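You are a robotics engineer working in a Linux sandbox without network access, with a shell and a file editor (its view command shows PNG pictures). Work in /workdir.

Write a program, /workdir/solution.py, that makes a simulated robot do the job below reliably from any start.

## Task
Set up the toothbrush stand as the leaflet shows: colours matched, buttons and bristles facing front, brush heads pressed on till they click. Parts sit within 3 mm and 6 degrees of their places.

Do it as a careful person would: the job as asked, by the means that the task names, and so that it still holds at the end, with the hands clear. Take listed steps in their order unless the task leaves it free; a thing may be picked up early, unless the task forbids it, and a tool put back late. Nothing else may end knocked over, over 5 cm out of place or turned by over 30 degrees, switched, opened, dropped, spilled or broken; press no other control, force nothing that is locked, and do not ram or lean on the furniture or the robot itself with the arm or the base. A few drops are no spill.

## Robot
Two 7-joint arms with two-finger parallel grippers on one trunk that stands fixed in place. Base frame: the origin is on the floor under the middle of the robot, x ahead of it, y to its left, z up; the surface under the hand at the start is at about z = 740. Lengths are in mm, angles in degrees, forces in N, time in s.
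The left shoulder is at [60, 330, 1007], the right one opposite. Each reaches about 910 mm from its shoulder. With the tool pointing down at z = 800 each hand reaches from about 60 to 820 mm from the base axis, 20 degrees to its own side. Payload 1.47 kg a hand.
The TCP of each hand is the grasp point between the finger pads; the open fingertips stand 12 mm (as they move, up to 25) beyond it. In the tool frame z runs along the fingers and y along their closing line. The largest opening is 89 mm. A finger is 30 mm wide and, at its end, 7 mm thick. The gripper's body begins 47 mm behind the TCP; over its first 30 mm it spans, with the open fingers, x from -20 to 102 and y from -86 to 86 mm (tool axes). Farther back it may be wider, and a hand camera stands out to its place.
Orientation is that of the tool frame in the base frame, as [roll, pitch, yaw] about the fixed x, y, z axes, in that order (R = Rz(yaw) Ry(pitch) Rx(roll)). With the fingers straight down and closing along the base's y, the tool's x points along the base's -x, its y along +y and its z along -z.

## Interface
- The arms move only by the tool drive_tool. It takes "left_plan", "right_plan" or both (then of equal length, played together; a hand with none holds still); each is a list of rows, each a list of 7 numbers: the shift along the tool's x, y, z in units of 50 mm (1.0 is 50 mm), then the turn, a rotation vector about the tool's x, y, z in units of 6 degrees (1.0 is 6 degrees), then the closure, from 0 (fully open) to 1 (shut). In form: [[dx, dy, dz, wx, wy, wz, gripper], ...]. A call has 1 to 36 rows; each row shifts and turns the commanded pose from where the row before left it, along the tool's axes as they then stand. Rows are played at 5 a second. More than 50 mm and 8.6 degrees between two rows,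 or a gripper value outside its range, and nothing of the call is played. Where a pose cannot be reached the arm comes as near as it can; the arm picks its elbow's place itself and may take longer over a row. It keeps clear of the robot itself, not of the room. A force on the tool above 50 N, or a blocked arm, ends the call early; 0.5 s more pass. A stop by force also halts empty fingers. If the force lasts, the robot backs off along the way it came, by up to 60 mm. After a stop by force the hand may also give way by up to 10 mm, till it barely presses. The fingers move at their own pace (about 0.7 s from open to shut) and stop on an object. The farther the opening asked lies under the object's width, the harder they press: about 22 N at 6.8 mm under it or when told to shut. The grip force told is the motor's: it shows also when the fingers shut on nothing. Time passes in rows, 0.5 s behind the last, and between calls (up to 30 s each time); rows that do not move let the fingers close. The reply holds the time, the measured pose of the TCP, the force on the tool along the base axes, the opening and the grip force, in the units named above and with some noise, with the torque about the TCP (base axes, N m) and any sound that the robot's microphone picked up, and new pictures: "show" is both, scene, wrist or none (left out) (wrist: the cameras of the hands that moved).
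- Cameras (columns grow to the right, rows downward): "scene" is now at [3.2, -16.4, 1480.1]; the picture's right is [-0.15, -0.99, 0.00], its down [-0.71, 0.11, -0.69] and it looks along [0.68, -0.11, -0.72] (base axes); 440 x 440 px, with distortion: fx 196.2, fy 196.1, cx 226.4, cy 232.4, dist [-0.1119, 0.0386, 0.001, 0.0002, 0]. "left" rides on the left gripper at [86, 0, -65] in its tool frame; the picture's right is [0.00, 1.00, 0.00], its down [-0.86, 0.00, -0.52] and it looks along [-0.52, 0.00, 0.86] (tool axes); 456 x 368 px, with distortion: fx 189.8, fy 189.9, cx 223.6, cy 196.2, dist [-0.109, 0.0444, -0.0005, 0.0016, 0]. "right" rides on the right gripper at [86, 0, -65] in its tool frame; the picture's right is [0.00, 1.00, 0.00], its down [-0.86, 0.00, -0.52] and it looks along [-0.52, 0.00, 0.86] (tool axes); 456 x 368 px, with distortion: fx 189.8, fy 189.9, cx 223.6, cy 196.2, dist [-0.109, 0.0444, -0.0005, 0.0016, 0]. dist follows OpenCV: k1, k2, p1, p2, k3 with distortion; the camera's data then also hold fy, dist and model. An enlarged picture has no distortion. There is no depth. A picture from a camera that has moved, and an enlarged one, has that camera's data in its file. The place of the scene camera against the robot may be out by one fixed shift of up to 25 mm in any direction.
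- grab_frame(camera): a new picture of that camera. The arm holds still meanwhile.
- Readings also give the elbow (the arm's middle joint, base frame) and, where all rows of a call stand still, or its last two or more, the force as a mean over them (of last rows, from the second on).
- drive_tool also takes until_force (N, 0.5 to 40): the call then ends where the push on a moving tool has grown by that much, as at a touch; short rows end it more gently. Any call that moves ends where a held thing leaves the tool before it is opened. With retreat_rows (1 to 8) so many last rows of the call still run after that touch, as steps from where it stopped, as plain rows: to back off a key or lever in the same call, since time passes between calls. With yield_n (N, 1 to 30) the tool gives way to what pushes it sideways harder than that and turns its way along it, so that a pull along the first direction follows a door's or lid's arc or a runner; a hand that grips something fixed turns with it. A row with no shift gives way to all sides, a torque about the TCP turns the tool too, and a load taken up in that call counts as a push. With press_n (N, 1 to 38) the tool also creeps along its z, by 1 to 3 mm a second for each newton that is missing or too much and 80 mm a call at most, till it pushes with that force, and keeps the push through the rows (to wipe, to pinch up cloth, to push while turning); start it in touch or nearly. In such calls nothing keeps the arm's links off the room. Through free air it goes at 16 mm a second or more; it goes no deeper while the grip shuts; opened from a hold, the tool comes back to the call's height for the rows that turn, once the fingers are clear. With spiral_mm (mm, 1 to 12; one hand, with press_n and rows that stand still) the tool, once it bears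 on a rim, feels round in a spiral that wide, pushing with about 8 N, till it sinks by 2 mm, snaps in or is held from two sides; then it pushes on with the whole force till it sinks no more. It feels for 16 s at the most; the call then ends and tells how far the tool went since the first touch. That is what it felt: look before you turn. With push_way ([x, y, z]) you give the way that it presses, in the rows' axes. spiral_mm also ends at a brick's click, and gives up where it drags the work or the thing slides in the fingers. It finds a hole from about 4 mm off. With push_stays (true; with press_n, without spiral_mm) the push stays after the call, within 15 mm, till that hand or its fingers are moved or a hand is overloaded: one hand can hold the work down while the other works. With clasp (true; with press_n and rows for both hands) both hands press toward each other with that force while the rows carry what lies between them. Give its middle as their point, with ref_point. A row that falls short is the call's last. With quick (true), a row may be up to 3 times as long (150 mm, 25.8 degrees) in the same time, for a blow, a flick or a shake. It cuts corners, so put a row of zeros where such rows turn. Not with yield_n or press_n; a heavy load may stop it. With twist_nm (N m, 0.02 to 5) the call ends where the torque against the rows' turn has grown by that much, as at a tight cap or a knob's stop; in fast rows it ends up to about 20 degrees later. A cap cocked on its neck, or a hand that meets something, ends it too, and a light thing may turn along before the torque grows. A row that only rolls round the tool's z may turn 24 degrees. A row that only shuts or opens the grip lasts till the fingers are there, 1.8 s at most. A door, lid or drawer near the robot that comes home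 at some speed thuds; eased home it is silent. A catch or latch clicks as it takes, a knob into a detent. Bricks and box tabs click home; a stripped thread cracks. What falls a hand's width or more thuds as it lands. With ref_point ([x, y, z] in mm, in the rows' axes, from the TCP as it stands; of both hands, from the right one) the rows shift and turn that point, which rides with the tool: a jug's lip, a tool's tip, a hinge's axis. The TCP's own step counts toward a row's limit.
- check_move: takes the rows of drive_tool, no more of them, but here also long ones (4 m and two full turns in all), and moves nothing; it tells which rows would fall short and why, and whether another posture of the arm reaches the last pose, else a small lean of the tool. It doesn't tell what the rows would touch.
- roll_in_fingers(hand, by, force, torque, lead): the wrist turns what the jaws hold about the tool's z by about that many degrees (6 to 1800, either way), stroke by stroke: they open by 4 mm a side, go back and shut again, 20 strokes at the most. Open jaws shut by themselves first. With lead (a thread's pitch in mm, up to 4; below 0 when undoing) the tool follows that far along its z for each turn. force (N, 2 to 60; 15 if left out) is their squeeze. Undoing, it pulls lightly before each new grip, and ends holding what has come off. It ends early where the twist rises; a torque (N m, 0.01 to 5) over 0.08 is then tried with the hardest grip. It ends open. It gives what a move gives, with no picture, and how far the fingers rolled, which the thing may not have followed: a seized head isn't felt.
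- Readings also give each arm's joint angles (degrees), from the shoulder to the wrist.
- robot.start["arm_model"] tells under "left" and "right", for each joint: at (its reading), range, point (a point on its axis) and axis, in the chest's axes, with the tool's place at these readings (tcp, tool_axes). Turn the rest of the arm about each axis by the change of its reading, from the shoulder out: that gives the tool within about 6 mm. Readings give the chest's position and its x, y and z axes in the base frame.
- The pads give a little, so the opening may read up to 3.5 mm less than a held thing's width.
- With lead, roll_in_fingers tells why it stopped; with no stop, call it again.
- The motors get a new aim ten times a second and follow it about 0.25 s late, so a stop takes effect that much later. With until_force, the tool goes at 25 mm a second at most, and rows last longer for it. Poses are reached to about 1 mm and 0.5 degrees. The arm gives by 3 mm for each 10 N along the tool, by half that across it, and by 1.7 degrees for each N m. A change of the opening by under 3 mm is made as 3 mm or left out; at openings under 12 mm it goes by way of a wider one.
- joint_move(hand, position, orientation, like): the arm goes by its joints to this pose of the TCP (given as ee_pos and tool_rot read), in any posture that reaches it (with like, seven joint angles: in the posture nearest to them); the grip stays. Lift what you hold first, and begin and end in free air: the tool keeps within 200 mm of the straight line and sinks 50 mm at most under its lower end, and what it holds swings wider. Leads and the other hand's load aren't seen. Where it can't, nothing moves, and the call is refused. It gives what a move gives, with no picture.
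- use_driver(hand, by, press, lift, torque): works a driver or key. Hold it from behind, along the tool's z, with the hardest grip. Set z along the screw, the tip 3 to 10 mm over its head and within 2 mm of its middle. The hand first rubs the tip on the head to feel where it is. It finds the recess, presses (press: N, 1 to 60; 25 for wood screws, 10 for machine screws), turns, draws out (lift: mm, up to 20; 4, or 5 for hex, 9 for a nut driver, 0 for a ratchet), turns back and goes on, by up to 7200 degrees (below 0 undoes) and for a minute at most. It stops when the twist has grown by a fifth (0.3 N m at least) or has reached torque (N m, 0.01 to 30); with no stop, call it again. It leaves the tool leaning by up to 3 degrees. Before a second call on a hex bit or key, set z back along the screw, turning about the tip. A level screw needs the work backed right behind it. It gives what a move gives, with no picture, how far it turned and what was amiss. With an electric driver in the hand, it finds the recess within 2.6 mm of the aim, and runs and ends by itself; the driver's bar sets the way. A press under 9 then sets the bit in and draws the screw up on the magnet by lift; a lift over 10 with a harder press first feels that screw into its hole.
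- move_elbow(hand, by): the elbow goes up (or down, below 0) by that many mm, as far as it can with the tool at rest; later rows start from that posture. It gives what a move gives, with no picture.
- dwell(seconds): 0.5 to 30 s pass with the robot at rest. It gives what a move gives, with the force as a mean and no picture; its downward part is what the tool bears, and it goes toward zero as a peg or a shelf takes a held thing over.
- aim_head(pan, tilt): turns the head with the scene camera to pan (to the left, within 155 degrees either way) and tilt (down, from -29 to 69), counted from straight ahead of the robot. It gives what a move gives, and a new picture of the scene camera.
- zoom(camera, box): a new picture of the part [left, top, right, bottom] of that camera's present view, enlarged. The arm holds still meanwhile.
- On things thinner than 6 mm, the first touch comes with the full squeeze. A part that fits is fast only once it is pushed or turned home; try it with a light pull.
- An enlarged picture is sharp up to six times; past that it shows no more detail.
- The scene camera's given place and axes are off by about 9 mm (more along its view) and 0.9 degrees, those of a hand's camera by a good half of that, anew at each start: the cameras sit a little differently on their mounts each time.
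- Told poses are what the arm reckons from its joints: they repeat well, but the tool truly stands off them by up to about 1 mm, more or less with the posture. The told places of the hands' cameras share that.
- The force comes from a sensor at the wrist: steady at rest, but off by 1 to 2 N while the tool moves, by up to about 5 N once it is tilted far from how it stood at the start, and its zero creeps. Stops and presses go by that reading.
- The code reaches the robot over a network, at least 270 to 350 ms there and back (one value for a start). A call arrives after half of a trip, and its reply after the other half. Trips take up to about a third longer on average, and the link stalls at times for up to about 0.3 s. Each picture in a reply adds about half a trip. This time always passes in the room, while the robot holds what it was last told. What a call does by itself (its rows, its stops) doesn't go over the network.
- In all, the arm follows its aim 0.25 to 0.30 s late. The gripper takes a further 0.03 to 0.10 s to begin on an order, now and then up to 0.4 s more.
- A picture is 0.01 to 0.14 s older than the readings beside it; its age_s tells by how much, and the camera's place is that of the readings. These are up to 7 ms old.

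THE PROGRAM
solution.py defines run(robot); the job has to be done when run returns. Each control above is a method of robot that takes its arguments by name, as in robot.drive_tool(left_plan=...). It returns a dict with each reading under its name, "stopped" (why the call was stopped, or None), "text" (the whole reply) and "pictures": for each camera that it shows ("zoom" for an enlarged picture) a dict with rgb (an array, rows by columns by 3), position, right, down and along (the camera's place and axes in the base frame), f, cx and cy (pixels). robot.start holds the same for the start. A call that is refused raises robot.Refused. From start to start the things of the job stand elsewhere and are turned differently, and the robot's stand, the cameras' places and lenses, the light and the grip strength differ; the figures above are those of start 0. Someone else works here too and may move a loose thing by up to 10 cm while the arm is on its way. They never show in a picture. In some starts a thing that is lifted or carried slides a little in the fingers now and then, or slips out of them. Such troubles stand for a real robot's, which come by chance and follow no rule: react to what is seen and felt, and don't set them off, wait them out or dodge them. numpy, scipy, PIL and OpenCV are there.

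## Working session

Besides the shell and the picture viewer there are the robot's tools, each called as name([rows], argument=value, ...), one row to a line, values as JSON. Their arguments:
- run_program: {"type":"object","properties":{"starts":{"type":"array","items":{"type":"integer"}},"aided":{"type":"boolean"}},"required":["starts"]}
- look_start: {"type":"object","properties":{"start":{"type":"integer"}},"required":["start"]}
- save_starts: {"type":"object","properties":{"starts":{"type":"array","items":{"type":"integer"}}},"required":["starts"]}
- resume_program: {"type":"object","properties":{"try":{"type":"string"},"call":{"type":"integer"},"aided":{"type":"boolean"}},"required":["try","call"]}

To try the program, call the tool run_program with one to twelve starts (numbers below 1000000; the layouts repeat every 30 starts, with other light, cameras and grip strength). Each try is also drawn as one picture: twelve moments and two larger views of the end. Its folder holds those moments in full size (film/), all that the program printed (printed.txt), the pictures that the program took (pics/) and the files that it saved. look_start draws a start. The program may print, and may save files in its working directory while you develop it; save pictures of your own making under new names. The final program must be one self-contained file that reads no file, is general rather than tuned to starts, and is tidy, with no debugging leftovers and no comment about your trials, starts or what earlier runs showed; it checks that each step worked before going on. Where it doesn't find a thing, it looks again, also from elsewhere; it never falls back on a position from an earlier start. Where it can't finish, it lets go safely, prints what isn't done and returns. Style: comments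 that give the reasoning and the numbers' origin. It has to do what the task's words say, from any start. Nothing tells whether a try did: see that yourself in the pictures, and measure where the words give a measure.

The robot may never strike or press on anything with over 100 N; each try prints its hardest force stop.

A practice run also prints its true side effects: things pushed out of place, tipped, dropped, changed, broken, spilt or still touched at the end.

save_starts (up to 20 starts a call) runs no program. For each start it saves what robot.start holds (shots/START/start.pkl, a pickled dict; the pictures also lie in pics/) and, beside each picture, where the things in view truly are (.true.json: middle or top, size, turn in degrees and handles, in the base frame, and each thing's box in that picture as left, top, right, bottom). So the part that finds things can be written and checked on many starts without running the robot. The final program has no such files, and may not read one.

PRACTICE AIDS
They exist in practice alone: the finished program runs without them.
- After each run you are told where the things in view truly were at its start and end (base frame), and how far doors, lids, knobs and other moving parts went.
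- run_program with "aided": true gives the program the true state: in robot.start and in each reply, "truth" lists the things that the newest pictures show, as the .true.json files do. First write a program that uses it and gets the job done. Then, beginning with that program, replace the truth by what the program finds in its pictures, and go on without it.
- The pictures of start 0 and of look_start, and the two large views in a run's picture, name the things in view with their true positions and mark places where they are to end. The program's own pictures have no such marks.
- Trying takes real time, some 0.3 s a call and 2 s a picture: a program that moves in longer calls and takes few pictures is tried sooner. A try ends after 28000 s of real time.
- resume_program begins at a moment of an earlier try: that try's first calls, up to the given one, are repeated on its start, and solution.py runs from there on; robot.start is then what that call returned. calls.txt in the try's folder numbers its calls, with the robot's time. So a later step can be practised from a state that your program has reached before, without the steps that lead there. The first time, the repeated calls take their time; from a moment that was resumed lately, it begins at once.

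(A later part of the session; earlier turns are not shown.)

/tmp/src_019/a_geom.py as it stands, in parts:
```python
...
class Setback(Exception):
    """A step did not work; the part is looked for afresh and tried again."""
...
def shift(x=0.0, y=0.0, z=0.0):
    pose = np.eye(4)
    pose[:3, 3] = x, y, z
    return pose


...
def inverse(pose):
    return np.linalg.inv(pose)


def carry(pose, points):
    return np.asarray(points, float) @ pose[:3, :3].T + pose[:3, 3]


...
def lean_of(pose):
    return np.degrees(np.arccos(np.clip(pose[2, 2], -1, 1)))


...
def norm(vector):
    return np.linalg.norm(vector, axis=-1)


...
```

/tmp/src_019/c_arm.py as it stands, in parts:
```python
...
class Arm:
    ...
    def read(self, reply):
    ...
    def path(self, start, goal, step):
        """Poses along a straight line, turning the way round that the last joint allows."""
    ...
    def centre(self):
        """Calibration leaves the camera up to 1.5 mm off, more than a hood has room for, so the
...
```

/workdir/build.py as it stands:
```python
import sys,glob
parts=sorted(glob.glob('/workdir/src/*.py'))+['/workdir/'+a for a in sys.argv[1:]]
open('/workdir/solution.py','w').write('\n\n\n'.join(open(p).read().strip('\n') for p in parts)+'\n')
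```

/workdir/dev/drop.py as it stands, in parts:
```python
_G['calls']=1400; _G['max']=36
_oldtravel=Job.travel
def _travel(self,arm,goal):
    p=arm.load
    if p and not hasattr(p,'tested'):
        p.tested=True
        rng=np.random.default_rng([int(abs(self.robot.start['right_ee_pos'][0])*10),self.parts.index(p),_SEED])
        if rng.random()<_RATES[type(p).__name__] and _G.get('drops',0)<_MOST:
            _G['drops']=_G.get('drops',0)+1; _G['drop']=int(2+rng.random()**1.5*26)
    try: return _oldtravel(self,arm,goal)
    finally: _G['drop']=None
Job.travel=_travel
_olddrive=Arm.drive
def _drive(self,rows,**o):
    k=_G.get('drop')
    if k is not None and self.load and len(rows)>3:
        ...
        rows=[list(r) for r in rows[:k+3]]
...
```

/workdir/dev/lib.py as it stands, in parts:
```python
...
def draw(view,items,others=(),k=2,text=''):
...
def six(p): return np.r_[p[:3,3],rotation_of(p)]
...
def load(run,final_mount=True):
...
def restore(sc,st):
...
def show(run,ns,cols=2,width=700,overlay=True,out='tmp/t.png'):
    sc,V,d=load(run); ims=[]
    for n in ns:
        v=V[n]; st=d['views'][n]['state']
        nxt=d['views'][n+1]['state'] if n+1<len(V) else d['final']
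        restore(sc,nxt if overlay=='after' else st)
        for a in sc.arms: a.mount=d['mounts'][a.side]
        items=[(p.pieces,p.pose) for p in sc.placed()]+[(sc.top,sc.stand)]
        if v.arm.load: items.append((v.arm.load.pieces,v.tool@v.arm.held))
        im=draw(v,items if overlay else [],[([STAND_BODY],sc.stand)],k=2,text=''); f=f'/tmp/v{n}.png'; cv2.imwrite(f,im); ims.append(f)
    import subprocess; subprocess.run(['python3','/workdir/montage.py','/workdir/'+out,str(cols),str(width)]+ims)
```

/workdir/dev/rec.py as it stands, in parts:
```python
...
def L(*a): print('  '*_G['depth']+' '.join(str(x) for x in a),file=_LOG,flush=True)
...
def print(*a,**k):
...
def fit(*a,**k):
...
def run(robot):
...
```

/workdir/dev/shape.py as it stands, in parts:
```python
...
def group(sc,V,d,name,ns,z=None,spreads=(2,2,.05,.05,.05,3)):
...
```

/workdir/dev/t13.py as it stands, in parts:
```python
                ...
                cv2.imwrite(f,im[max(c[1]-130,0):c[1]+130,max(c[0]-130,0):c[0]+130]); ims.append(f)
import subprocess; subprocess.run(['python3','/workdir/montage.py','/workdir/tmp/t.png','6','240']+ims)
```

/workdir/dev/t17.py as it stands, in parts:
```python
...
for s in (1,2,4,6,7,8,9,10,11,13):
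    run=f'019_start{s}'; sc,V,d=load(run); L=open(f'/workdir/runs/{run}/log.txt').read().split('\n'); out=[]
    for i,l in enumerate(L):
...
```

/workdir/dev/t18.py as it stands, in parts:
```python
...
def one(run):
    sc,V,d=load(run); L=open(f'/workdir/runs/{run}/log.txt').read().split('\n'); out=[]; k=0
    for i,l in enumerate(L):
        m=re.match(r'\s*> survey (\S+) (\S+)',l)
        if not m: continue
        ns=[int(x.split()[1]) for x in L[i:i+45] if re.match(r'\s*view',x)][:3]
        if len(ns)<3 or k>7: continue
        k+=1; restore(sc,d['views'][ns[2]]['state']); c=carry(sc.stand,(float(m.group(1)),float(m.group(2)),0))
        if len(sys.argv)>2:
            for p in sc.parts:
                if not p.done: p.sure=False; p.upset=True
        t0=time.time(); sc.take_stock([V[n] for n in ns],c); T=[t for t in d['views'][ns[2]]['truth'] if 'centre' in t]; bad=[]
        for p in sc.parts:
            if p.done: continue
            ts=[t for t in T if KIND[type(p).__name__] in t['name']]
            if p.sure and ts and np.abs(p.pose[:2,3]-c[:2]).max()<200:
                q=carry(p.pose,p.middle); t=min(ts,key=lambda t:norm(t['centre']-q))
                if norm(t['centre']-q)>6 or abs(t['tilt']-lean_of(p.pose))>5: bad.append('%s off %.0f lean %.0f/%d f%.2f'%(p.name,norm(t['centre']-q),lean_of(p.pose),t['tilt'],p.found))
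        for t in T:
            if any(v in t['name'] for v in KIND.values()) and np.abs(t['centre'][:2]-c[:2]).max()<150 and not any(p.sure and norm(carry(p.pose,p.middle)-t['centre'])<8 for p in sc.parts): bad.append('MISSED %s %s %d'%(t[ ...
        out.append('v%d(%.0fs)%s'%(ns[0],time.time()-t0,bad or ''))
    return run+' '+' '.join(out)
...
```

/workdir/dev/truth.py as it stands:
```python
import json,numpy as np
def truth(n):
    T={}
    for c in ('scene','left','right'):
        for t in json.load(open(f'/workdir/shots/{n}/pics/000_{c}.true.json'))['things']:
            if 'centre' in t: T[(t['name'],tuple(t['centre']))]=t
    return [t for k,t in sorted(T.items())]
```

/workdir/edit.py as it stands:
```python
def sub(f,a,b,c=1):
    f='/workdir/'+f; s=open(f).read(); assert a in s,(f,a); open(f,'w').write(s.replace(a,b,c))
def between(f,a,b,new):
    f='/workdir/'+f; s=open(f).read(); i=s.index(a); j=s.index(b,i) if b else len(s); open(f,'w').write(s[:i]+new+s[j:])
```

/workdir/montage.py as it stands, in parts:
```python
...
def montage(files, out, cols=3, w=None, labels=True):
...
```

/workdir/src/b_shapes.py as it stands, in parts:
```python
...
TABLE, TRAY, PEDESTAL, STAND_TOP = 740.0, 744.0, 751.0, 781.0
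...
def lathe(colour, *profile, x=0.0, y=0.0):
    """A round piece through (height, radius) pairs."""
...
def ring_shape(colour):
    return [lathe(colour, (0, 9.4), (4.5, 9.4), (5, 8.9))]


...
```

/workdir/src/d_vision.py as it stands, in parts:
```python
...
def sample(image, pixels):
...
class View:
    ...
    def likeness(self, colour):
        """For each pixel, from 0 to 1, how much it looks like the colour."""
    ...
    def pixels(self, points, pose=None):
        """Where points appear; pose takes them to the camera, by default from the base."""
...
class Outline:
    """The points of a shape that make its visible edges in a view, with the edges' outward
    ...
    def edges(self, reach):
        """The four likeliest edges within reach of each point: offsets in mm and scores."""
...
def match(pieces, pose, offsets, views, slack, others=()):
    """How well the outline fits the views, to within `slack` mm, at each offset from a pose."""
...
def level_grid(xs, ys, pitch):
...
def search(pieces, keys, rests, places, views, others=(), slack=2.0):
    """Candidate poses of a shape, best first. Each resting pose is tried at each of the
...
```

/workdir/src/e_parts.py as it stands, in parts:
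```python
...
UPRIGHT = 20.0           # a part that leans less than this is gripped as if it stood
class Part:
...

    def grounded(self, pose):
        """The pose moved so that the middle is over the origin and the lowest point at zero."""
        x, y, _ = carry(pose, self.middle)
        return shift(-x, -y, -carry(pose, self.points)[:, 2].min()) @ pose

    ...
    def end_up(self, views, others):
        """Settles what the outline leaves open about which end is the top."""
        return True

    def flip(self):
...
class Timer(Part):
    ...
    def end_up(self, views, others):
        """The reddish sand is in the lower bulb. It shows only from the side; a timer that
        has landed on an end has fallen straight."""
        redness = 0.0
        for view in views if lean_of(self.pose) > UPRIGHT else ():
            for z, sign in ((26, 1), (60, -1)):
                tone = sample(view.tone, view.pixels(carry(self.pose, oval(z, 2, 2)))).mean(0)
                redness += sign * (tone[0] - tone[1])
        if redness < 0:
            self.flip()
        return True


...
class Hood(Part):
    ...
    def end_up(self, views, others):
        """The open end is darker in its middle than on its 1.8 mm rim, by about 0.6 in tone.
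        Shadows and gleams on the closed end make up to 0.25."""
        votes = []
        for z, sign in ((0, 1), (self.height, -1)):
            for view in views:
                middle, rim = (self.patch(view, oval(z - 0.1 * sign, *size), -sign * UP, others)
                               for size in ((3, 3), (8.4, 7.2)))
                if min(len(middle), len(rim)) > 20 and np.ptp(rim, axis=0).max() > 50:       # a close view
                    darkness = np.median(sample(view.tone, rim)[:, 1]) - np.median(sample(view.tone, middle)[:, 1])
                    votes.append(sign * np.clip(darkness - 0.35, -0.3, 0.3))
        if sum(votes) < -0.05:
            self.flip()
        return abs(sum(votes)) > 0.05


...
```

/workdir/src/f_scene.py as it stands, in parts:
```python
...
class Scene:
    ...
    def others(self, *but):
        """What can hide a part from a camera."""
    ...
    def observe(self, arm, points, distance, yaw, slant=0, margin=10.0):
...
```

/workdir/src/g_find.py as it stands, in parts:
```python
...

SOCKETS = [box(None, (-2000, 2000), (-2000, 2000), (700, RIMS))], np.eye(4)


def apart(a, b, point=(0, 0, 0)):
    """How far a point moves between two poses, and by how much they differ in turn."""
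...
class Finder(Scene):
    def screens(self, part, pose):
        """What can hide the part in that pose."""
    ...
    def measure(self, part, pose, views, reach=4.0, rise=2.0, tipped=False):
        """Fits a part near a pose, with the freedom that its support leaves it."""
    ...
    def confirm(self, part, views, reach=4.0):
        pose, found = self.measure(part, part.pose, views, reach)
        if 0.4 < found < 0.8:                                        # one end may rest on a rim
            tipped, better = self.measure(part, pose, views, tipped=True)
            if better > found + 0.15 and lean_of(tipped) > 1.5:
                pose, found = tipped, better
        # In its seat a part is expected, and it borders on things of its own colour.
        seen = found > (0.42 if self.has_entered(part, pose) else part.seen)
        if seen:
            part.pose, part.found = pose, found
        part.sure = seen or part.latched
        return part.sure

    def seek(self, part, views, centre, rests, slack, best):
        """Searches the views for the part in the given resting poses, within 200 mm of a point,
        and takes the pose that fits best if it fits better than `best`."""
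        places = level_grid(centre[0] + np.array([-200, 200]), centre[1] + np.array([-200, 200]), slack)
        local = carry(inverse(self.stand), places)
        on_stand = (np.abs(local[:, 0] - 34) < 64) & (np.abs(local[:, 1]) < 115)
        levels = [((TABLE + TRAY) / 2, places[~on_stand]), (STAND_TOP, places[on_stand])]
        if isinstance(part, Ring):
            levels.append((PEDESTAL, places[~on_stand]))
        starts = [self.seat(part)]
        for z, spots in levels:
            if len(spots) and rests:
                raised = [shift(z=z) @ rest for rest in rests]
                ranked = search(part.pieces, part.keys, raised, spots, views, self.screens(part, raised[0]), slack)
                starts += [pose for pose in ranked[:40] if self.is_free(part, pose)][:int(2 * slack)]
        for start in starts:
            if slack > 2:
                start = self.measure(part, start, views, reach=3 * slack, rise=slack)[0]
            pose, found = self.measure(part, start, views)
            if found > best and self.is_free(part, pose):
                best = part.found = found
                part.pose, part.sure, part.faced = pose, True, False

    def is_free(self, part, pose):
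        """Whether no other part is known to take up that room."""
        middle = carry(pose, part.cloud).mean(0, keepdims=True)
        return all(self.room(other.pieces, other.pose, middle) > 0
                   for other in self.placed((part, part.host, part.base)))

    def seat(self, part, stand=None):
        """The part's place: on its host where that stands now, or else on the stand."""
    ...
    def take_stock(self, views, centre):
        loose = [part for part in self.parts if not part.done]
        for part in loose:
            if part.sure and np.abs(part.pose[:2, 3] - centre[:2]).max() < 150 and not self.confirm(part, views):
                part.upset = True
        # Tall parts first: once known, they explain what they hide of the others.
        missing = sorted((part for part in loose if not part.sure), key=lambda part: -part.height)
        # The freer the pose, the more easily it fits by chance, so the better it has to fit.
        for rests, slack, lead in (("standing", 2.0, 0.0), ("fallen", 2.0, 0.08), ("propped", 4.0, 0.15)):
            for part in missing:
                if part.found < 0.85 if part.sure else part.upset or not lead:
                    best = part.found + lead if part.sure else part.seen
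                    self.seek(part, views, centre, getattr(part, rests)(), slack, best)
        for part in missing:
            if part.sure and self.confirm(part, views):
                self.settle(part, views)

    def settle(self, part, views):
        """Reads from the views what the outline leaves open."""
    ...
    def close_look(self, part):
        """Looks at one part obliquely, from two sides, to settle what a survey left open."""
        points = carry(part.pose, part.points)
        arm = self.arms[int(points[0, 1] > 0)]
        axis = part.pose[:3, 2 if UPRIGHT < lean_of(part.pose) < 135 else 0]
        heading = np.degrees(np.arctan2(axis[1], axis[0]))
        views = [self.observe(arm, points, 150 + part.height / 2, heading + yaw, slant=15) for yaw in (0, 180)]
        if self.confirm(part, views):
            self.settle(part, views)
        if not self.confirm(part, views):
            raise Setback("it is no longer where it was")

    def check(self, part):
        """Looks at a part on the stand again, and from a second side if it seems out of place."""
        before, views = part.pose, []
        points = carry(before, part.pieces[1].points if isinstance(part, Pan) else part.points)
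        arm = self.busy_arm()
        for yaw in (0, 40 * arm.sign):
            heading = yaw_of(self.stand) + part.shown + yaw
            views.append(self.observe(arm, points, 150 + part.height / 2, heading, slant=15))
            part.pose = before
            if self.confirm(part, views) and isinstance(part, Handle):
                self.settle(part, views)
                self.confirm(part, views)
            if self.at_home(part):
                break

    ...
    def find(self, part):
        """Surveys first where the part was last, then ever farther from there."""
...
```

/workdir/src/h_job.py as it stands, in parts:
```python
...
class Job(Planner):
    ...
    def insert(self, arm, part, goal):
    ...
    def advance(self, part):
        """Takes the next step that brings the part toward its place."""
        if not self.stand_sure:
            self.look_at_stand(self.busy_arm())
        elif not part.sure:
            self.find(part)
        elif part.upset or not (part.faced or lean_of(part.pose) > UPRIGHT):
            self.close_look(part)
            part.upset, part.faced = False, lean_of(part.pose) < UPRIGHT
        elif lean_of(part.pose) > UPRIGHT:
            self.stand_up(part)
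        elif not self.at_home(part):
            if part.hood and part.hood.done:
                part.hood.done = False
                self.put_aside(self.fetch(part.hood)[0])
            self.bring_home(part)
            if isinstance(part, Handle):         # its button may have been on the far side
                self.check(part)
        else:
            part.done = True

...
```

```bash
cd /workdir && cat > /tmp/e.py <<'E'
import sys; sys.path.insert(0,'/workdir')
from edit import sub,between
between('src/g_find.py','''        if 0.4 < found < 0.8:''','''        # In its seat a part is expected''','')
between('src/g_find.py','    def seek(self','    def is_free','''    def seek(self, part, views, centre, radius, kind):
        """Searches the views around a point for the part in one kind of resting pose. The freer
        the kind, the more easily it fits by chance, so the more it must gain on an earlier find."""
        slack, gain = {"standing": (2.0, 0.0), "fallen": (2.0, 0.05), "propped": (4.0, 0.12)}[kind]
        places = level_grid(*[(middle - radius, middle + radius) for middle in centre[:2]], slack)
        local = carry(inverse(self.stand), places)
        on_stand = (np.abs(local[:, 0] - 34) < 64) & (np.abs(local[:, 1]) < 115)
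        levels = [((TABLE + TRAY) / 2, places[~on_stand]), (STAND_TOP, places[on_stand])]
        if isinstance(part, Ring):
            levels.append((PEDESTAL, places[~on_stand]))
        starts = [part.pose if kind == "propped" and part.pose is not None else self.seat(part)]
        for z, spots in levels:
            rests = [shift(z=z) @ rest for rest in getattr(part, kind)()]
            if len(spots) and rests:
                ranked = search(part.pieces, part.keys, rests, spots, views, self.screens(part, rests[0]), slack)
                starts += [pose for pose in ranked[:40] if self.is_free(part, pose)][:int(2 * slack)]
        best = part.found + gain if part.sure else part.seen
        for start in starts:
            if kind == "propped":
                start = self.measure(part, start, views, reach=3 * slack, rise=slack, tipped=True)[0]
            pose, found = self.measure(part, start, views)
            if found > best and self.is_free(part, pose):
                best = part.found = found
                part.pose, part.sure, part.faced = pose, True, False

''')
between('src/g_find.py','''        # The freer the pose, the more''','    def ground','''        for kind in KINDS:
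            for part in missing:
                if not part.sure and (part.upset or kind == "standing"):
                    self.seek(part, views, centre, 200, kind)
                    self.face(part, views)

    def face(self, part, views):
        if part.sure and lean_of(part.pose) < UPRIGHT:
            part.faced |= part.face(views, self.screens(part, part.pose))

''')
between('src/g_find.py','''        views = [self.observe(arm, points, 150 + part.height / 2, heading + yaw''','    def check(','''        views = [self.observe(arm, points, 150 + part.height / 2, heading + yaw, 15, 20) for yaw in (0, 180)]
        if part.upset or not self.confirm(part, views):
            part.sure = False
            for kind in KINDS:
                if not part.sure or part.found < 0.88:
                    self.seek(part, views, points.mean(0), 30, kind)
            if part.sure:
                part.end_up(views, self.screens(part, part.pose))
        self.face(part, views)
        if not (part.sure and self.confirm(part, views)):
            raise Setback("it is no longer where it was")
        part.upset, part.faced = False, lean_of(part.pose) < UPRIGHT

''')
sub('src/g_find.py','self.settle(part, views)','self.face(part, views)')
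sub('src/g_find.py','''np.eye(4)

''','''np.eye(4)
KINDS = "standing", "fallen", "propped"          # of resting poses, the likeliest first

''')
sub('src/h_job.py','self.settle(part, views)','self.face(part, views)')
sub('src/h_job.py','''            part.upset, part.faced = False, lean_of(part.pose) < UPRIGHT
''','')
sub('src/e_parts.py','''        """Settles what the outline leaves open about which end is the top."""
        return True
''','''        """Settles which end is the top, where the outline leaves that open."""
''')
sub('src/e_parts.py','''            self.flip()
        return True
''','''            self.flip()
''')
sub('src/e_parts.py','''        if sum(votes) < -0.05:
            self.flip()
        return abs(sum(votes)) > 0.05
''','''        if sum(votes) < 0:
            self.flip()
''')
sub('src/e_parts.py','''> 20 and np.ptp(rim, axis=0).max() > 50:       # a close view''','> 20:')
E
python3 /tmp/e.py; grep -n settle src/*.py; cd dev; export OMP_NUM_THREADS=1 OPENBLAS_NUM_THREADS=1; time timeout 500 python3 t18.py 019
```

```text
src/c_arm.py:131:        was. The arm settles up to 1 mm off its command, differently each time, so only the
src/e_parts.py:46:        self.faced = False       # its heading is settled
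src/g_find.py:148:        """Looks at one part obliquely, from two sides, to settle what a survey left open."""
src/h_job.py:232:            # Held askew, the pan binds in its slot. Let go, it settles on the slot's floor.
019_start0 v7(11s)['pink name ring off 11 lean 0/0 f0.80', 'MISSED name ring [473.0, 338.0, 754.0] 0'] v16(3s) v51(0s) v58(0s) v67(0s) v92(1s) v95(1s) v98(1s)
019_start1 v7(12s) v16(4s) v54(0s) v57(0s) v61(0s) v64(0s)
019_start10 v7(13s)['pink name ring off 11 lean 0/0 f0.81', 'MISSED name ring [415.0, 285.0, 754.0] 0'] v16(4s) v49(8s)['pink name ring off 229 lean 0/0 f0.65'] v58(2s)['pink name ring off 10 lean 0/0 f0.60', 'MISSED name ring [427.0, 286.0, 754.0] 0'] v62(0s)['pink name ring off 10 lean 0/0 f0.60', 'MISSED name ring [427.0, 286.0, 754.0] 0'] v71(0s) v111(1s)['blue hood off 4 lean 0/90 f0.68'] v116(1s)['blue hood off 4 lean 0/90 f0.79']
019_start11 v7(14s) v16(3s) v58(0s) v61(0s) v104(1s)
019_start13 v7(12s) v16(3s) v27(0s) v30(0s) v33(0s) v47(0s)['sand timer off 2 lean 0/180 f0.80'] v56(0s) v64(0s)
019_start2 v7(13s)['pink name ring off 10 lean 0/0 f0.76', 'MISSED name ring [377.0, 341.0, 754.0] 0'] v16(3s) v55(1s)['pink name ring off 9 lean 38/0 f0.64', 'MISSED name ring [377.0, 341.0, 754.0] 0'] v62(0s) v65(0s) v160(0s)['MISSED name ring [476.0, -107.0, 896.0] 0'] v163(1s)['MISSED name ring [476.0, -107.0, 896.0] 0']
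019_start4 v7(12s)['pink name ring off 9 lean 0/0 f0.75', 'MISSED name ring [315.0, 335.0, 754.0] 0'] v16(4s) v87(1s)
019_start5 v7(13s) v16(3s) v21(2s) v26(2s) v31(2s) v36(2s) v41(2s) v46(2s)
019_start6 v7(13s)['pink name ring off 11 lean 0/0 f0.76', 'MISSED name ring [415.0, 435.0, 754.0] 0'] v16(3s) v61(0s) v65(0s) v68(0s)
019_start7 v7(13s) v16(3s) v33(0s) v47(1s)
019_start8 v7(11s)['pink name ring off 11 lean 0/0 f0.77', 'MISSED name ring [365.0, 385.0, 754.0] 0'] v16(3s) v22(1s) v64(0s)
019_start9 v7(12s) v16(3s)
real	3m53.374s
user	3m52.517s
sys	0m0.792s
```

```bash
cd /workdir/dev && cat > a.py <<'E'
from lib import *
ims=[]
for s in (0,8):
    sc,V,d=load(f'019_start{s}'); restore(sc,d['views'][9]['state']); vs=V[7:10]
    sc.take_stock(vs,carry(sc.stand,(-10,290,0)))
    p=[p for p in sc.parts if p.name=='pink name ring'][0]; print(six(p.pose),p.found)
    t=min([t for t in d['views'][9]['truth'] if 'ring' in t['name']],key=lambda t:norm(t['centre']-p.pose[:3,3]))
    q,f=sc.measure(p,shift(*t['centre'][:2],751),vs); print(six(q),f)
    for v in vs:
        for c,pt in p.keys:
            px=v.pixels(carry(q,[pt])); print(sample(v.hsv,px),sample(v.likeness(c),px),end=' ')
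        print()
        o=Outline(p.pieces,q,v,sc.screens(p,q)); off,sc_=o.edges(1.5)
        good=(sc_*(np.abs(off)<1.5*np.hypot(.35,.6/o.scale)[:,None])).max(1)
        im=draw(v,[],k=8); px=v.pixels(o.points,o.local)
        for a,g in zip(px,good): cv2.circle(im,tuple(np.round((a+.5)*8).astype(int)),3,(0,255,255) if g>.15 else (0,0,255),-1)
        c=(px.mean(0)*8).astype(int); im=im[max(0,c[1]-150):c[1]+150,c[0]-150:c[0]+150]
        f=f'/tmp/v{s}{v.n}.png'; cv2.imwrite(f,im); ims.append(f)
import subprocess; subprocess.run(['python3','/workdir/montage.py','/workdir/tmp/t.png','6','260']+ims)
E
python3 a.py
```

```text
[472.42 343.5  742.11   0.    -0.     0.  ] 0.7954383652102396
[472.19 340.54 750.72  -0.    -0.    -0.  ] 0.7547169811320755
[[324.44   0.4    0.88]] [1.] [[323.03   0.39   0.88]] [1.] 
[[322.89   0.36   0.88]] [1.] [[323.92   0.33   0.86]] [1.] 
[[320.23   0.33   0.89]] [1.] [[324.32   0.33   0.86]] [1.] 
[363.26 387.95 741.53  -0.    -0.    -0.  ] 0.7672703258599111
[363.61 384.51 752.24  -0.    -0.    -0.  ] 0.7307692307692307
[[319.15   0.32   0.93]] [1.] [[315.89   0.3    0.93]] [1.] 
[[322.54   0.32   0.85]] [1.] [[326.24   0.29   0.81]] [1.] 
[[322.7    0.31   0.84]] [1.] [[326.05   0.29   0.81]] [1.] 
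```

View /workdir/tmp/t.png

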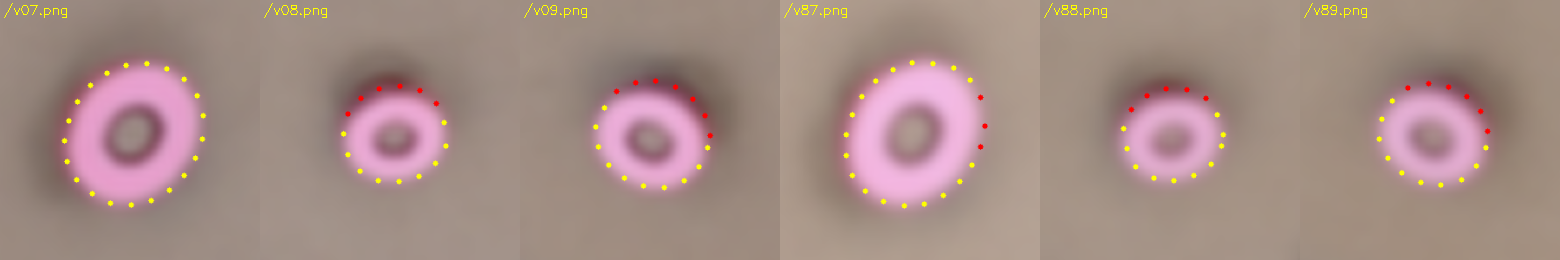

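```bash
cd /workdir/dev && cat > t19.py <<'E'
from lib import *
import re
def variants(c):
    body=lathe(c,(0,9.4),(4.5,9.4),(5,8.9))
    return {'old':[body],'hole':[body,lathe("any",(-.02,4.5),(5.02,4.5))],'hole+top':[body,lathe("any",(-.02,4.5),(5.02,4.5)),lathe("any",(4.99,8.9),(5.01,8.9))]}
res={}
for s in (0,1,2,4,6,8,10,11,13):
    run=f'019_start{s}'; sc,V,d=load(run); restore(sc,d['views'][10]['state']); vs=V[7:10]; L=open(f'/workdir/runs/{run}/log.txt').read().split('\n')
    for p in sc.parts:
        if not isinstance(p,Ring) or p.pose is None: continue
        t=min([t for t in d['views'][9]['truth'] if 'ring' in t['name']],key=lambda t:norm(t['centre']-p.pose[:3,3]))
        for k,pc in variants(p.name.split()[0]).items():
            p.pieces=pc; q,f=sc.measure(p,shift(*t['centre'][:2],751),vs)
            f2=max(sc.measure(p,shift(q[0,3]+dx,q[1,3]+dy,742),vs)[1] for dx,dy in ((0,0),(0,3),(3,0),(-2,2),(2,2)))
            res.setdefault(k,[]).append((f,f2,q[2,3]-751))
    for i,l in enumerate(L):
        m=re.match(r'\s*> (in_hand|confirm) (left |right )?(.* ring)?',l)
        if m and re.match(r'\s*view',L[i-1]):
            n=int(L[i-1].split()[1]); restore(sc,d['views'][n]['state']); v=V[n]
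            p=v.arm.load if m.group(1)=='in_hand' else ([p for p in sc.parts if p.name==m.group(3)]+[None])[0]
            if not isinstance(p,Ring) or n>100: continue
            for k,pc in variants(p.name.split()[0]).items():
                p.pieces=pc
                if m.group(1)=='in_hand':
                    st=v.tool@v.arm.held; q,f=fit(pc,st,[v],(.5,.5,2,.3,.3,.01),3,sc.others()); res.setdefault(k+' hand',[]).append((f,*(q[:3,3]-st[:3,3])))
                elif p.pose is not None:
                    q,f=sc.measure(p,p.pose,[v]); res.setdefault(k+(' seat' if q[2,3]>800 else ' near'),[]).append((f,q[2,3]-(893 if q[2,3]>800 else 751)))
for k,r in res.items():
    r=np.array(r); print(k,len(r),'mean',r.mean(0),'sd',r.std(0),'min',r.min(0),'margin',(r[:,0]-r[:,1]).min() if len(k.split())==1 else '')
E
python3 t19.py
```

```text
old 24 mean [ 0.79  0.78 -0.27] sd [0.08 0.05 1.21] min [ 0.6   0.67 -2.28] margin -0.14960773980368647
hole 24 mean [ 0.81  0.8  -0.71] sd [0.06 0.06 0.75] min [ 0.68  0.68 -2.02] margin -0.028169014084507116
hole+top 24 mean [ 0.87  0.85 -0.47] sd [0.04 0.07 0.55] min [ 0.79  0.68 -1.39] margin -0.02966547443719758
old near 51 mean [ 0.9  -0.57] sd [0.16 1.77] min [ 0.4  -9.87] margin 
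hole near 51 mean [ 0.87 -0.69] sd [0.18 2.2 ] min [ 0.2  -9.77] margin 
hole+top near 51 mean [ 0.85 -0.04] sd [0.13 1.83] min [ 0.35 -9.1 ] margin 
old hand 29 mean [ 0.84 -0.01 -0.03  1.03] sd [0.18 0.11 0.12 0.49] min [ 0.48 -0.15 -0.19 -0.13] margin 
hole hand 29 mean [ 0.85 -0.02 -0.01  0.98] sd [0.13 0.11 0.1  0.5 ] min [ 0.58 -0.17 -0.17 -0.14] margin 
hole+top hand 29 mean [ 0.87  0.01 -0.03  1.07] sd [0.09 0.1  0.1  0.49] min [ 0.71 -0.12 -0.18 -0.09] margin 
old seat 27 mean [0.76 0.45] sd [0.1  0.53] min [ 0.51 -1.  ] margin 
hole seat 27 mean [0.79 0.39] sd [0.09 0.55] min [ 0.63 -1.1 ] margin 
hole+top seat 27 mean [0.81 0.58] sd [0.06 0.54] min [ 0.7  -0.89] margin 
```

```bash
cd /workdir && python3 - <<'E'
from edit import sub
sub('src/b_shapes.py','''    return [lathe(colour, (0, 9.4), (4.5, 9.4), (5, 8.9))]''','''    """Its wall is often lost in shadow; its face and its hole show better."""
    return [lathe(colour, (0, 9.4), (4.5, 9.4), (5, 8.9)), lathe("any", (4.99, 8.9), (5.01, 8.9)),
            lathe("any", (-0.02, 4.5), (5.02, 4.5))]''')
E
cd dev; export OMP_NUM_THREADS=1 OPENBLAS_NUM_THREADS=1; time timeout 500 python3 t18.py 019
```

```text
019_start0 v7(10s) v16(3s) v51(0s) v58(0s) v67(0s) v92(1s) v95(1s) v98(1s)
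019_start1 v7(11s) v16(3s) v54(0s) v57(0s) v61(0s) v64(0s)
019_start10 v7(12s) v16(4s) v49(8s) v58(1s) v62(0s) v71(0s) v111(1s)['blue hood off 4 lean 0/90 f0.68'] v116(1s)['blue hood off 4 lean 0/90 f0.79']
019_start11 v7(12s) v16(3s) v58(0s) v61(0s) v104(1s)
019_start13 v7(11s) v16(3s) v27(0s) v30(0s) v33(0s) v47(0s)['sand timer off 2 lean 0/180 f0.80'] v56(0s) v64(0s)
019_start2 v7(11s) v16(3s) v55(0s) v62(0s) v65(0s) v160(0s)['MISSED name ring [476.0, -107.0, 896.0] 0'] v163(1s)['MISSED name ring [476.0, -107.0, 896.0] 0']
019_start4 v7(11s) v16(4s) v87(1s)
019_start5 v7(13s) v16(3s) v21(2s) v26(2s) v31(2s) v36(2s) v41(2s) v46(2s)
019_start6 v7(12s) v16(3s) v61(0s) v65(0s) v68(0s)
019_start7 v7(11s) v16(3s) v33(0s) v47(1s)
019_start8 v7(10s) v16(3s) v22(1s) v64(0s)
019_start9 v7(11s) v16(2s)
real	3m31.611s
user	3m31.056s
sys	0m0.504s
```

```bash
cd /workdir && python3 build.py dev/rec.py dev/drop.py && python3 -m pyflakes solution.py 2>/dev/null | head
```

```text
(no output)
```

run_program(starts=[0,1,2,3,5,10,12,14], aided=true)

```text
start 0: the program ran to its end; ended at 1656 s after 672 calls; force stops 0; side effects: ts handle0 on the floor; picture: runs/020_start0/film.png
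truly, at the start (base frame, mm): toothbrush handle middle [674.0, 262.0, 821.0], turned -114.0 degrees; name ring middle [475.0, 178.0, 754.0], turned -89.0 degrees; bristle hood middle [509.0, 267.0, 756.0], turned 112.0 degrees; toothbrush handle middle [675.0, 182.0, 821.0], turned -74.0 degrees; name ring middle [473.0, 338.0, 754.0], turned -89.0 degrees; bristle hood middle [565.0, 157.0, 756.0], turned 101.0 degrees; toothbrush handle middle [673.0, 342.0, 821.0], turned -59.0 degrees; name ring middle [474.0, 258.0, 754.0], turned -89.0 degrees; bristle hood middle [535.0, 339.0, 756.0], turned -89.0 degrees; drip pan middle [484.0, -325.0, 751.0], turned -90.0 degrees; mint paste tube middle [637.0, -288.0, 806.0], turned -144.0 degrees; sand timer middle [575.0, -256.0, 787.0], turned -84.0 degrees; rinsing beaker middle [635.0, -395.0, 782.0], turned -90.0 degrees; click-on brush head middle [601.0, 341.0, 780.0], turned -89.0 degrees; click-on brush head middle [602.0, 261.0, 780.0], turned -89.0 degrees; click-on brush head middle [603.0, 181.0, 780.0], turned -89.0 degrees
truly, at the end (base frame, mm): toothbrush handle middle [661.0, -319.0, 14.0], turned -49.0 degrees; name ring middle [475.0, 178.0, 754.0], turned -89.0 degrees; bristle hood middle [509.0, 267.0, 756.0], turned 112.0 degrees; toothbrush handle middle [576.0, -34.0, 840.0], turned -89.0 degrees; name ring middle [577.0, -34.0, 896.0], turned 131.0 degrees; bristle hood middle [565.0, 157.0, 756.0], turned 101.0 degrees; toothbrush handle middle [576.0, -106.0, 840.0], turned -89.0 degrees; name ring middle [576.0, -106.0, 896.0], turned -120.0 degrees; bristle hood middle [535.0, 339.0, 756.0], turned -89.0 degrees; drip pan middle [566.0, -34.0, 753.0], turned -90.0 degrees; mint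 paste tube middle [640.0, 51.0, 826.0], turned -91.0 degrees; sand timer middle [640.0, -8.0, 806.0], turned -69.0 degrees; rinsing beaker middle [640.0, -89.0, 819.0], turned -60.0 degrees; click-on brush head middle [601.0, 341.0, 780.0], turned -89.0 degrees; click-on brush head middle [602.0, 261.0, 780.0], turned -89.0 degrees; click-on brush head middle [603.0, 181.0, 780.0], turned -89.0 degrees
RuntimeError('too many surveys')

start 1: the program ran to its end; ended at 1336 s after 681 calls; force stops 0; side effects: none; picture: runs/020_start1/film.png
truly, at the start (base frame, mm): toothbrush handle middle [565.0, 262.0, 821.0], turned -110.0 degrees; name ring middle [372.0, 166.0, 754.0], turned -85.0 degrees; bristle hood middle [438.0, 278.0, 756.0], turned -146.0 degrees; toothbrush handle middle [572.0, 183.0, 821.0], turned -70.0 degrees; name ring middle [359.0, 326.0, 754.0], turned -85.0 degrees; bristle hood middle [460.0, 172.0, 756.0], turned 51.0 degrees; toothbrush handle middle [559.0, 342.0, 821.0], turned -55.0 degrees; name ring middle [366.0, 246.0, 754.0], turned -85.0 degrees; bristle hood middle [421.0, 331.0, 756.0], turned -85.0 degrees; drip pan middle [357.0, -338.0, 751.0], turned -83.0 degrees; mint paste tube middle [464.0, -236.0, 806.0], turned 63.0 degrees; sand timer middle [465.0, -329.0, 787.0], turned -169.0 degrees; rinsing beaker middle [515.0, -391.0, 782.0], turned -83.0 degrees; click-on brush head middle [487.0, 336.0, 780.0], turned -85.0 degrees; click-on brush head middle [493.0, 256.0, 780.0], turned -85.0 degrees; click-on brush head middle [500.0, 177.0, 780.0], turned -85.0 degrees
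truly, at the end (base frame, mm): toothbrush handle middle [476.0, 37.0, 840.0], turned -90.0 degrees; name ring middle [476.0, 38.0, 896.0], turned -96.0 degrees; bristle hood middle [472.0, 37.0, 961.0], turned -90.0 degrees; toothbrush handle middle [476.0, -35.0, 840.0], turned -90.0 degrees; name ring middle [476.0, -35.0, 896.0], turned -37.0 degrees; bristle hood middle [472.0, -35.0, 961.0], turned 90.0 degrees; toothbrush handle middle [476.0, -107.0, 840.0], turned -90.0 degrees; name ring middle [476.0, -107.0, 896.0], turned -118.0 degrees; bristle hood middle [473.0, -107.0, 961.0], turned -91.0 degrees; drip pan middle [466.0, -34.0, 753.0], turned -90.0 degrees; mint paste tube middle [540.0, 51.0, 826.0], turned -90.0 degrees; sand timer middle [541.0, -8.0, 806.0], turned -138.0 degrees; rinsing beaker middle [541.0, -88.0, 819.0], turned -44.0 degrees; click-on brush head middle [474.0, 37.0, 934.0], turned -90.0 degrees; click-on brush head middle [474.0, -35.0, 934.0], turned -90.0 degrees; click-on brush head middle [474.0, -107.0, 934.0], turned -90.0 degrees
The toothbrush stand is set up.

start 2: the program ran to its end; ended at 1110 s after 610 calls; force stops 0; side effects: none; picture: runs/020_start2/film.png
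truly, at the start (base frame, mm): toothbrush handle middle [576.0, 258.0, 821.0], turned -116.0 degrees; name ring middle [375.0, 181.0, 754.0], turned -91.0 degrees; bristle hood middle [471.0, 224.0, 756.0], turned 76.0 degrees; toothbrush handle middle [575.0, 178.0, 821.0], turned -76.0 degrees; name ring middle [377.0, 341.0, 754.0], turned -91.0 degrees; bristle hood middle [465.0, 167.0, 756.0], turned -13.0 degrees; toothbrush handle middle [577.0, 338.0, 821.0], turned -61.0 degrees; name ring middle [376.0, 261.0, 754.0], turned -91.0 degrees; bristle hood middle [439.0, 340.0, 756.0], turned -91.0 degrees; drip pan middle [373.0, -317.0, 751.0], turned -93.0 degrees; mint paste tube middle [477.0, -242.0, 806.0], turned -131.0 degrees; sand timer middle [449.0, -355.0, 787.0], turned 63.0 degrees; rinsing beaker middle [520.0, -395.0, 782.0], turned -93.0 degrees; click-on brush head middle [505.0, 339.0, 780.0], turned -91.0 degrees; click-on brush head middle [504.0, 259.0, 780.0], turned -91.0 degrees; click-on brush head middle [503.0, 179.0, 780.0], turned -91.0 degrees
truly, at the end (base frame, mm): toothbrush handle middle [476.0, 37.0, 840.0], turned -90.0 degrees; name ring middle [475.0, 37.0, 895.0], turned -105.0 degrees; bristle hood middle [472.0, 36.0, 961.0], turned 91.0 degrees; toothbrush handle middle [476.0, -35.0, 840.0], turned -90.0 degrees; name ring middle [476.0, -35.0, 896.0], turned -133.0 degrees; bristle hood middle [472.0, -36.0, 961.0], turned -91.0 degrees; toothbrush handle middle [476.0, -107.0, 840.0], turned -89.0 degrees; name ring middle [476.0, -107.0, 896.0], turned -120.0 degrees; bristle hood middle [472.0, -107.0, 961.0], turned -90.0 degrees; drip pan middle [466.0, -34.0, 753.0], turned -90.0 degrees; mint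 paste tube middle [540.0, 52.0, 826.0], turned -90.0 degrees; sand timer middle [540.0, -8.0, 806.0], turned 94.0 degrees; rinsing beaker middle [540.0, -89.0, 819.0], turned -63.0 degrees; click-on brush head middle [474.0, 37.0, 934.0], turned -90.0 degrees; click-on brush head middle [474.0, -107.0, 934.0], turned -89.0 degrees; click-on brush head middle [474.0, -35.0, 934.0], turned -90.0 degrees
The toothbrush stand is set up.

start 3: the program ran to its end; ended at 1003 s after 559 calls; force stops 0; side effects: none; picture: runs/020_start3/film.png
truly, at the start (base frame, mm): toothbrush handle middle [515.0, 405.0, 821.0], turned -115.0 degrees; name ring middle [315.0, 325.0, 754.0], turned -90.0 degrees; bristle hood middle [400.0, 433.0, 756.0], turned 51.0 degrees; toothbrush handle middle [515.0, 325.0, 821.0], turned -75.0 degrees; name ring middle [315.0, 485.0, 754.0], turned -90.0 degrees; bristle hood middle [377.0, 325.0, 756.0], turned -90.0 degrees; toothbrush handle middle [515.0, 485.0, 821.0], turned -60.0 degrees; name ring middle [315.0, 405.0, 754.0], turned -90.0 degrees; bristle hood middle [377.0, 485.0, 756.0], turned -90.0 degrees; drip pan middle [334.0, -175.0, 751.0], turned -90.0 degrees; mint paste tube middle [485.0, -95.0, 806.0], turned -90.0 degrees; sand timer middle [409.0, -195.0, 787.0], turned -112.0 degrees; rinsing beaker middle [485.0, -245.0, 782.0], turned -90.0 degrees; click-on brush head middle [443.0, 485.0, 780.0], turned -90.0 degrees; click-on brush head middle [443.0, 405.0, 780.0], turned -90.0 degrees; click-on brush head middle [443.0, 325.0, 780.0], turned -90.0 degrees
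truly, at the end (base frame, mm): toothbrush handle middle [426.0, 187.0, 840.0], turned -89.0 degrees; name ring middle [426.0, 186.0, 895.0], turned -104.0 degrees; bristle hood middle [422.0, 187.0, 961.0], turned 92.0 degrees; toothbrush handle middle [426.0, 115.0, 840.0], turned -90.0 degrees; name ring middle [426.0, 115.0, 896.0], turned -134.0 degrees; bristle hood middle [422.0, 115.0, 961.0], turned -90.0 degrees; toothbrush handle middle [426.0, 43.0, 840.0], turned -91.0 degrees; name ring middle [426.0, 43.0, 896.0], turned -150.0 degrees; bristle hood middle [422.0, 42.0, 961.0], turned -90.0 degrees; drip pan middle [416.0, 115.0, 753.0], turned -90.0 degrees; mint paste tube middle [490.0, 201.0, 826.0], turned -90.0 degrees; sand timer middle [490.0, 141.0, 806.0], turned -82.0 degrees; rinsing beaker middle [490.0, 61.0, 819.0], turned -60.0 degrees; click-on brush head middle [424.0, 187.0, 934.0], turned -90.0 degrees; click-on brush head middle [424.0, 115.0, 934.0], turned -91.0 degrees; click-on brush head middle [424.0, 43.0, 934.0], turned -90.0 degrees
The toothbrush stand is set up.

start 5: the program ran to its end; ended at 1291 s after 761 calls; force stops 0; side effects: none; picture: runs/020_start5/film.png
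truly, at the start (base frame, mm): toothbrush handle middle [615.0, 355.0, 821.0], turned -115.0 degrees; name ring middle [415.0, 275.0, 754.0], turned -90.0 degrees; bristle hood middle [478.0, 395.0, 756.0], turned 113.0 degrees; toothbrush handle middle [615.0, 275.0, 821.0], turned -75.0 degrees; name ring middle [415.0, 435.0, 754.0], turned -90.0 degrees; bristle hood middle [477.0, 275.0, 756.0], turned -90.0 degrees; toothbrush handle middle [615.0, 435.0, 821.0], turned -60.0 degrees; name ring middle [415.0, 355.0, 754.0], turned -90.0 degrees; bristle hood middle [477.0, 435.0, 756.0], turned -90.0 degrees; drip pan middle [424.0, -234.0, 751.0], turned -83.0 degrees; mint paste tube middle [564.0, -137.0, 806.0], turned -83.0 degrees; sand timer middle [503.0, -211.0, 787.0], turned 98.0 degrees; rinsing beaker middle [558.0, -270.0, 782.0], turned 96.0 degrees; click-on brush head middle [543.0, 435.0, 780.0], turned -90.0 degrees; click-on brush head middle [543.0, 355.0, 780.0], turned -90.0 degrees; click-on brush head middle [543.0, 275.0, 780.0], turned -90.0 degrees
truly, at the end (base frame, mm): toothbrush handle middle [526.0, 137.0, 840.0], turned -90.0 degrees; name ring middle [525.0, 137.0, 896.0], turned -106.0 degrees; bristle hood middle [522.0, 137.0, 961.0], turned 90.0 degrees; toothbrush handle middle [525.0, 195.0, 754.0], turned -91.0 degrees; name ring middle [414.0, 435.0, 754.0], turned -90.0 degrees; bristle hood middle [476.0, 275.0, 756.0], turned -90.0 degrees; toothbrush handle middle [526.0, -7.0, 840.0], turned -90.0 degrees; name ring middle [526.0, -7.0, 895.0], turned -134.0 degrees; bristle hood middle [522.0, -7.0, 960.0], turned -88.0 degrees; drip pan middle [516.0, 66.0, 753.0], turned -90.0 degrees; mint paste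 tube middle [590.0, 152.0, 826.0], turned -89.0 degrees; sand timer middle [591.0, 91.0, 806.0], turned 134.0 degrees; rinsing beaker middle [590.0, 11.0, 819.0], turned 123.0 degrees; click-on brush head middle [524.0, 137.0, 934.0], turned -90.0 degrees; click-on brush head middle [542.0, 355.0, 780.0], turned -90.0 degrees; click-on brush head middle [524.0, -7.0, 934.0], turned -90.0 degrees
Not done: pink handle, pink name ring, pink handle's brush head, pink hood

start 10: the program ran to its end; ended at 1201 s after 651 calls; force stops 0; side effects: none; picture: runs/020_start10/film.png
truly, at the start (base frame, mm): toothbrush handle middle [615.0, 205.0, 821.0], turned -115.0 degrees; name ring middle [415.0, 125.0, 754.0], turned -90.0 degrees; bristle hood middle [541.0, 165.0, 756.0], turned -68.0 degrees; toothbrush handle middle [615.0, 125.0, 821.0], turned -75.0 degrees; name ring middle [415.0, 285.0, 754.0], turned -90.0 degrees; bristle hood middle [477.0, 125.0, 756.0], turned -90.0 degrees; toothbrush handle middle [615.0, 285.0, 821.0], turned -60.0 degrees; name ring middle [415.0, 205.0, 754.0], turned -90.0 degrees; bristle hood middle [477.0, 285.0, 756.0], turned -90.0 degrees; drip pan middle [400.0, -373.0, 751.0], turned -87.0 degrees; mint paste tube middle [509.0, -284.0, 806.0], turned -134.0 degrees; sand timer middle [481.0, -366.0, 787.0], turned 30.0 degrees; rinsing beaker middle [555.0, -435.0, 782.0], turned -87.0 degrees; click-on brush head middle [543.0, 285.0, 780.0], turned -90.0 degrees; click-on brush head middle [543.0, 205.0, 780.0], turned -90.0 degrees; click-on brush head middle [543.0, 125.0, 780.0], turned -90.0 degrees
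truly, at the end (base frame, mm): toothbrush handle middle [526.0, -13.0, 840.0], turned -90.0 degrees; name ring middle [526.0, -13.0, 895.0], turned -90.0 degrees; bristle hood middle [522.0, -13.0, 961.0], turned -89.0 degrees; toothbrush handle middle [526.0, -85.0, 840.0], turned -89.0 degrees; name ring middle [526.0, -84.0, 895.0], turned -108.0 degrees; bristle hood middle [523.0, -85.0, 961.0], turned -90.0 degrees; toothbrush handle middle [526.0, -157.0, 840.0], turned -88.0 degrees; name ring middle [525.0, -157.0, 895.0], turned -118.0 degrees; bristle hood middle [522.0, -157.0, 960.0], turned -89.0 degrees; drip pan middle [516.0, -84.0, 753.0], turned -90.0 degrees; mint paste tube middle [590.0, 1.0, 826.0], turned -90.0 degrees; sand timer middle [591.0, -59.0, 806.0], turned 60.0 degrees; rinsing beaker middle [590.0, -139.0, 819.0], turned -57.0 degrees; click-on brush head middle [524.0, -13.0, 934.0], turned -90.0 degrees; click-on brush head middle [524.0, -85.0, 934.0], turned -90.0 degrees; click-on brush head middle [524.0, -157.0, 934.0], turned -90.0 degrees
The toothbrush stand is set up.

start 12: the program ran to its end; ended at 1939 s after 1068 calls; force stops 1, the hardest at 61 N; side effects: none; picture: runs/020_start12/film.png
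truly, at the start (base frame, mm): toothbrush handle middle [565.0, 305.0, 821.0], turned -115.0 degrees; name ring middle [365.0, 225.0, 754.0], turned -90.0 degrees; bristle hood middle [394.0, 338.0, 756.0], turned 125.0 degrees; toothbrush handle middle [565.0, 225.0, 821.0], turned -75.0 degrees; name ring middle [365.0, 385.0, 754.0], turned -90.0 degrees; bristle hood middle [452.0, 218.0, 756.0], turned -154.0 degrees; toothbrush handle middle [565.0, 385.0, 821.0], turned -60.0 degrees; name ring middle [365.0, 305.0, 754.0], turned -90.0 degrees; bristle hood middle [427.0, 385.0, 756.0], turned -90.0 degrees; drip pan middle [377.0, -264.0, 751.0], turned -94.0 degrees; mint paste tube middle [541.0, -237.0, 806.0], turned 77.0 degrees; sand timer middle [463.0, -285.0, 787.0], turned 12.0 degrees; rinsing beaker middle [523.0, -344.0, 782.0], turned -94.0 degrees; click-on brush head middle [493.0, 385.0, 780.0], turned -90.0 degrees; click-on brush head middle [493.0, 305.0, 780.0], turned -90.0 degrees; click-on brush head middle [493.0, 225.0, 780.0], turned -90.0 degrees
truly, at the end (base frame, mm): toothbrush handle middle [471.0, 83.0, 840.0], turned -87.0 degrees; name ring middle [471.0, 83.0, 896.0], turned -103.0 degrees; bristle hood middle [467.0, 82.0, 961.0], turned 94.0 degrees; toothbrush handle middle [474.0, 10.0, 840.0], turned -87.0 degrees; name ring middle [474.0, 10.0, 895.0], turned -133.0 degrees; bristle hood middle [470.0, 10.0, 961.0], turned -86.0 degrees; toothbrush handle middle [477.0, -62.0, 840.0], turned -86.0 degrees; name ring middle [477.0, -61.0, 896.0], turned -133.0 degrees; bristle hood middle [473.0, -62.0, 961.0], turned -85.0 degrees; drip pan middle [462.0, 11.0, 753.0], turned -87.0 degrees; mint paste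 tube middle [535.0, 99.0, 826.0], turned -92.0 degrees; sand timer middle [514.0, 49.0, 793.0], turned 89.0 degrees; rinsing beaker middle [540.0, -41.0, 819.0], turned -61.0 degrees; click-on brush head middle [472.0, 10.0, 934.0], turned -88.0 degrees; click-on brush head middle [475.0, -62.0, 934.0], turned -88.0 degrees; click-on brush head middle [469.0, 83.0, 934.0], turned -88.0 degrees
Not done: sand timer

start 14: the program ran to its end; ended at 1092 s after 596 calls; force stops 0; side effects: none; picture: runs/020_start14/film.png
truly, at the start (base frame, mm): toothbrush handle middle [565.0, 355.0, 821.0], turned -115.0 degrees; name ring middle [365.0, 275.0, 754.0], turned -90.0 degrees; bristle hood middle [430.0, 328.0, 756.0], turned 136.0 degrees; toothbrush handle middle [565.0, 275.0, 821.0], turned -75.0 degrees; name ring middle [365.0, 435.0, 754.0], turned -90.0 degrees; bristle hood middle [427.0, 275.0, 756.0], turned -90.0 degrees; toothbrush handle middle [565.0, 435.0, 821.0], turned -60.0 degrees; name ring middle [365.0, 355.0, 754.0], turned -90.0 degrees; bristle hood middle [427.0, 435.0, 756.0], turned -90.0 degrees; drip pan middle [364.0, -212.0, 751.0], turned -96.0 degrees; mint paste tube middle [523.0, -149.0, 806.0], turned -96.0 degrees; sand timer middle [475.0, -161.0, 787.0], turned 176.0 degrees; rinsing beaker middle [480.0, -287.0, 782.0], turned 134.0 degrees; click-on brush head middle [493.0, 435.0, 780.0], turned -90.0 degrees; click-on brush head middle [493.0, 355.0, 780.0], turned -90.0 degrees; click-on brush head middle [493.0, 275.0, 780.0], turned -90.0 degrees
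truly, at the end (base frame, mm): toothbrush handle middle [476.0, 137.0, 840.0], turned -90.0 degrees; name ring middle [475.0, 137.0, 896.0], turned -90.0 degrees; bristle hood middle [472.0, 137.0, 961.0], turned 90.0 degrees; toothbrush handle middle [476.0, 66.0, 840.0], turned -89.0 degrees; name ring middle [475.0, 66.0, 895.0], turned -135.0 degrees; bristle hood middle [472.0, 66.0, 960.0], turned -89.0 degrees; toothbrush handle middle [476.0, -6.0, 840.0], turned -88.0 degrees; name ring middle [475.0, -6.0, 896.0], turned -141.0 degrees; bristle hood middle [472.0, -6.0, 961.0], turned -87.0 degrees; drip pan middle [466.0, 66.0, 753.0], turned -90.0 degrees; mint paste tube middle [540.0, 152.0, 826.0], turned -90.0 degrees; sand timer middle [540.0, 91.0, 806.0], turned -169.0 degrees; rinsing beaker middle [540.0, 12.0, 819.0], turned 164.0 degrees; click-on brush head middle [474.0, 137.0, 934.0], turned -90.0 degrees; click-on brush head middle [474.0, 66.0, 934.0], turned -90.0 degrees; click-on brush head middle [474.0, -6.0, 934.0], turned -90.0 degrees
The toothbrush stand is set up.
```

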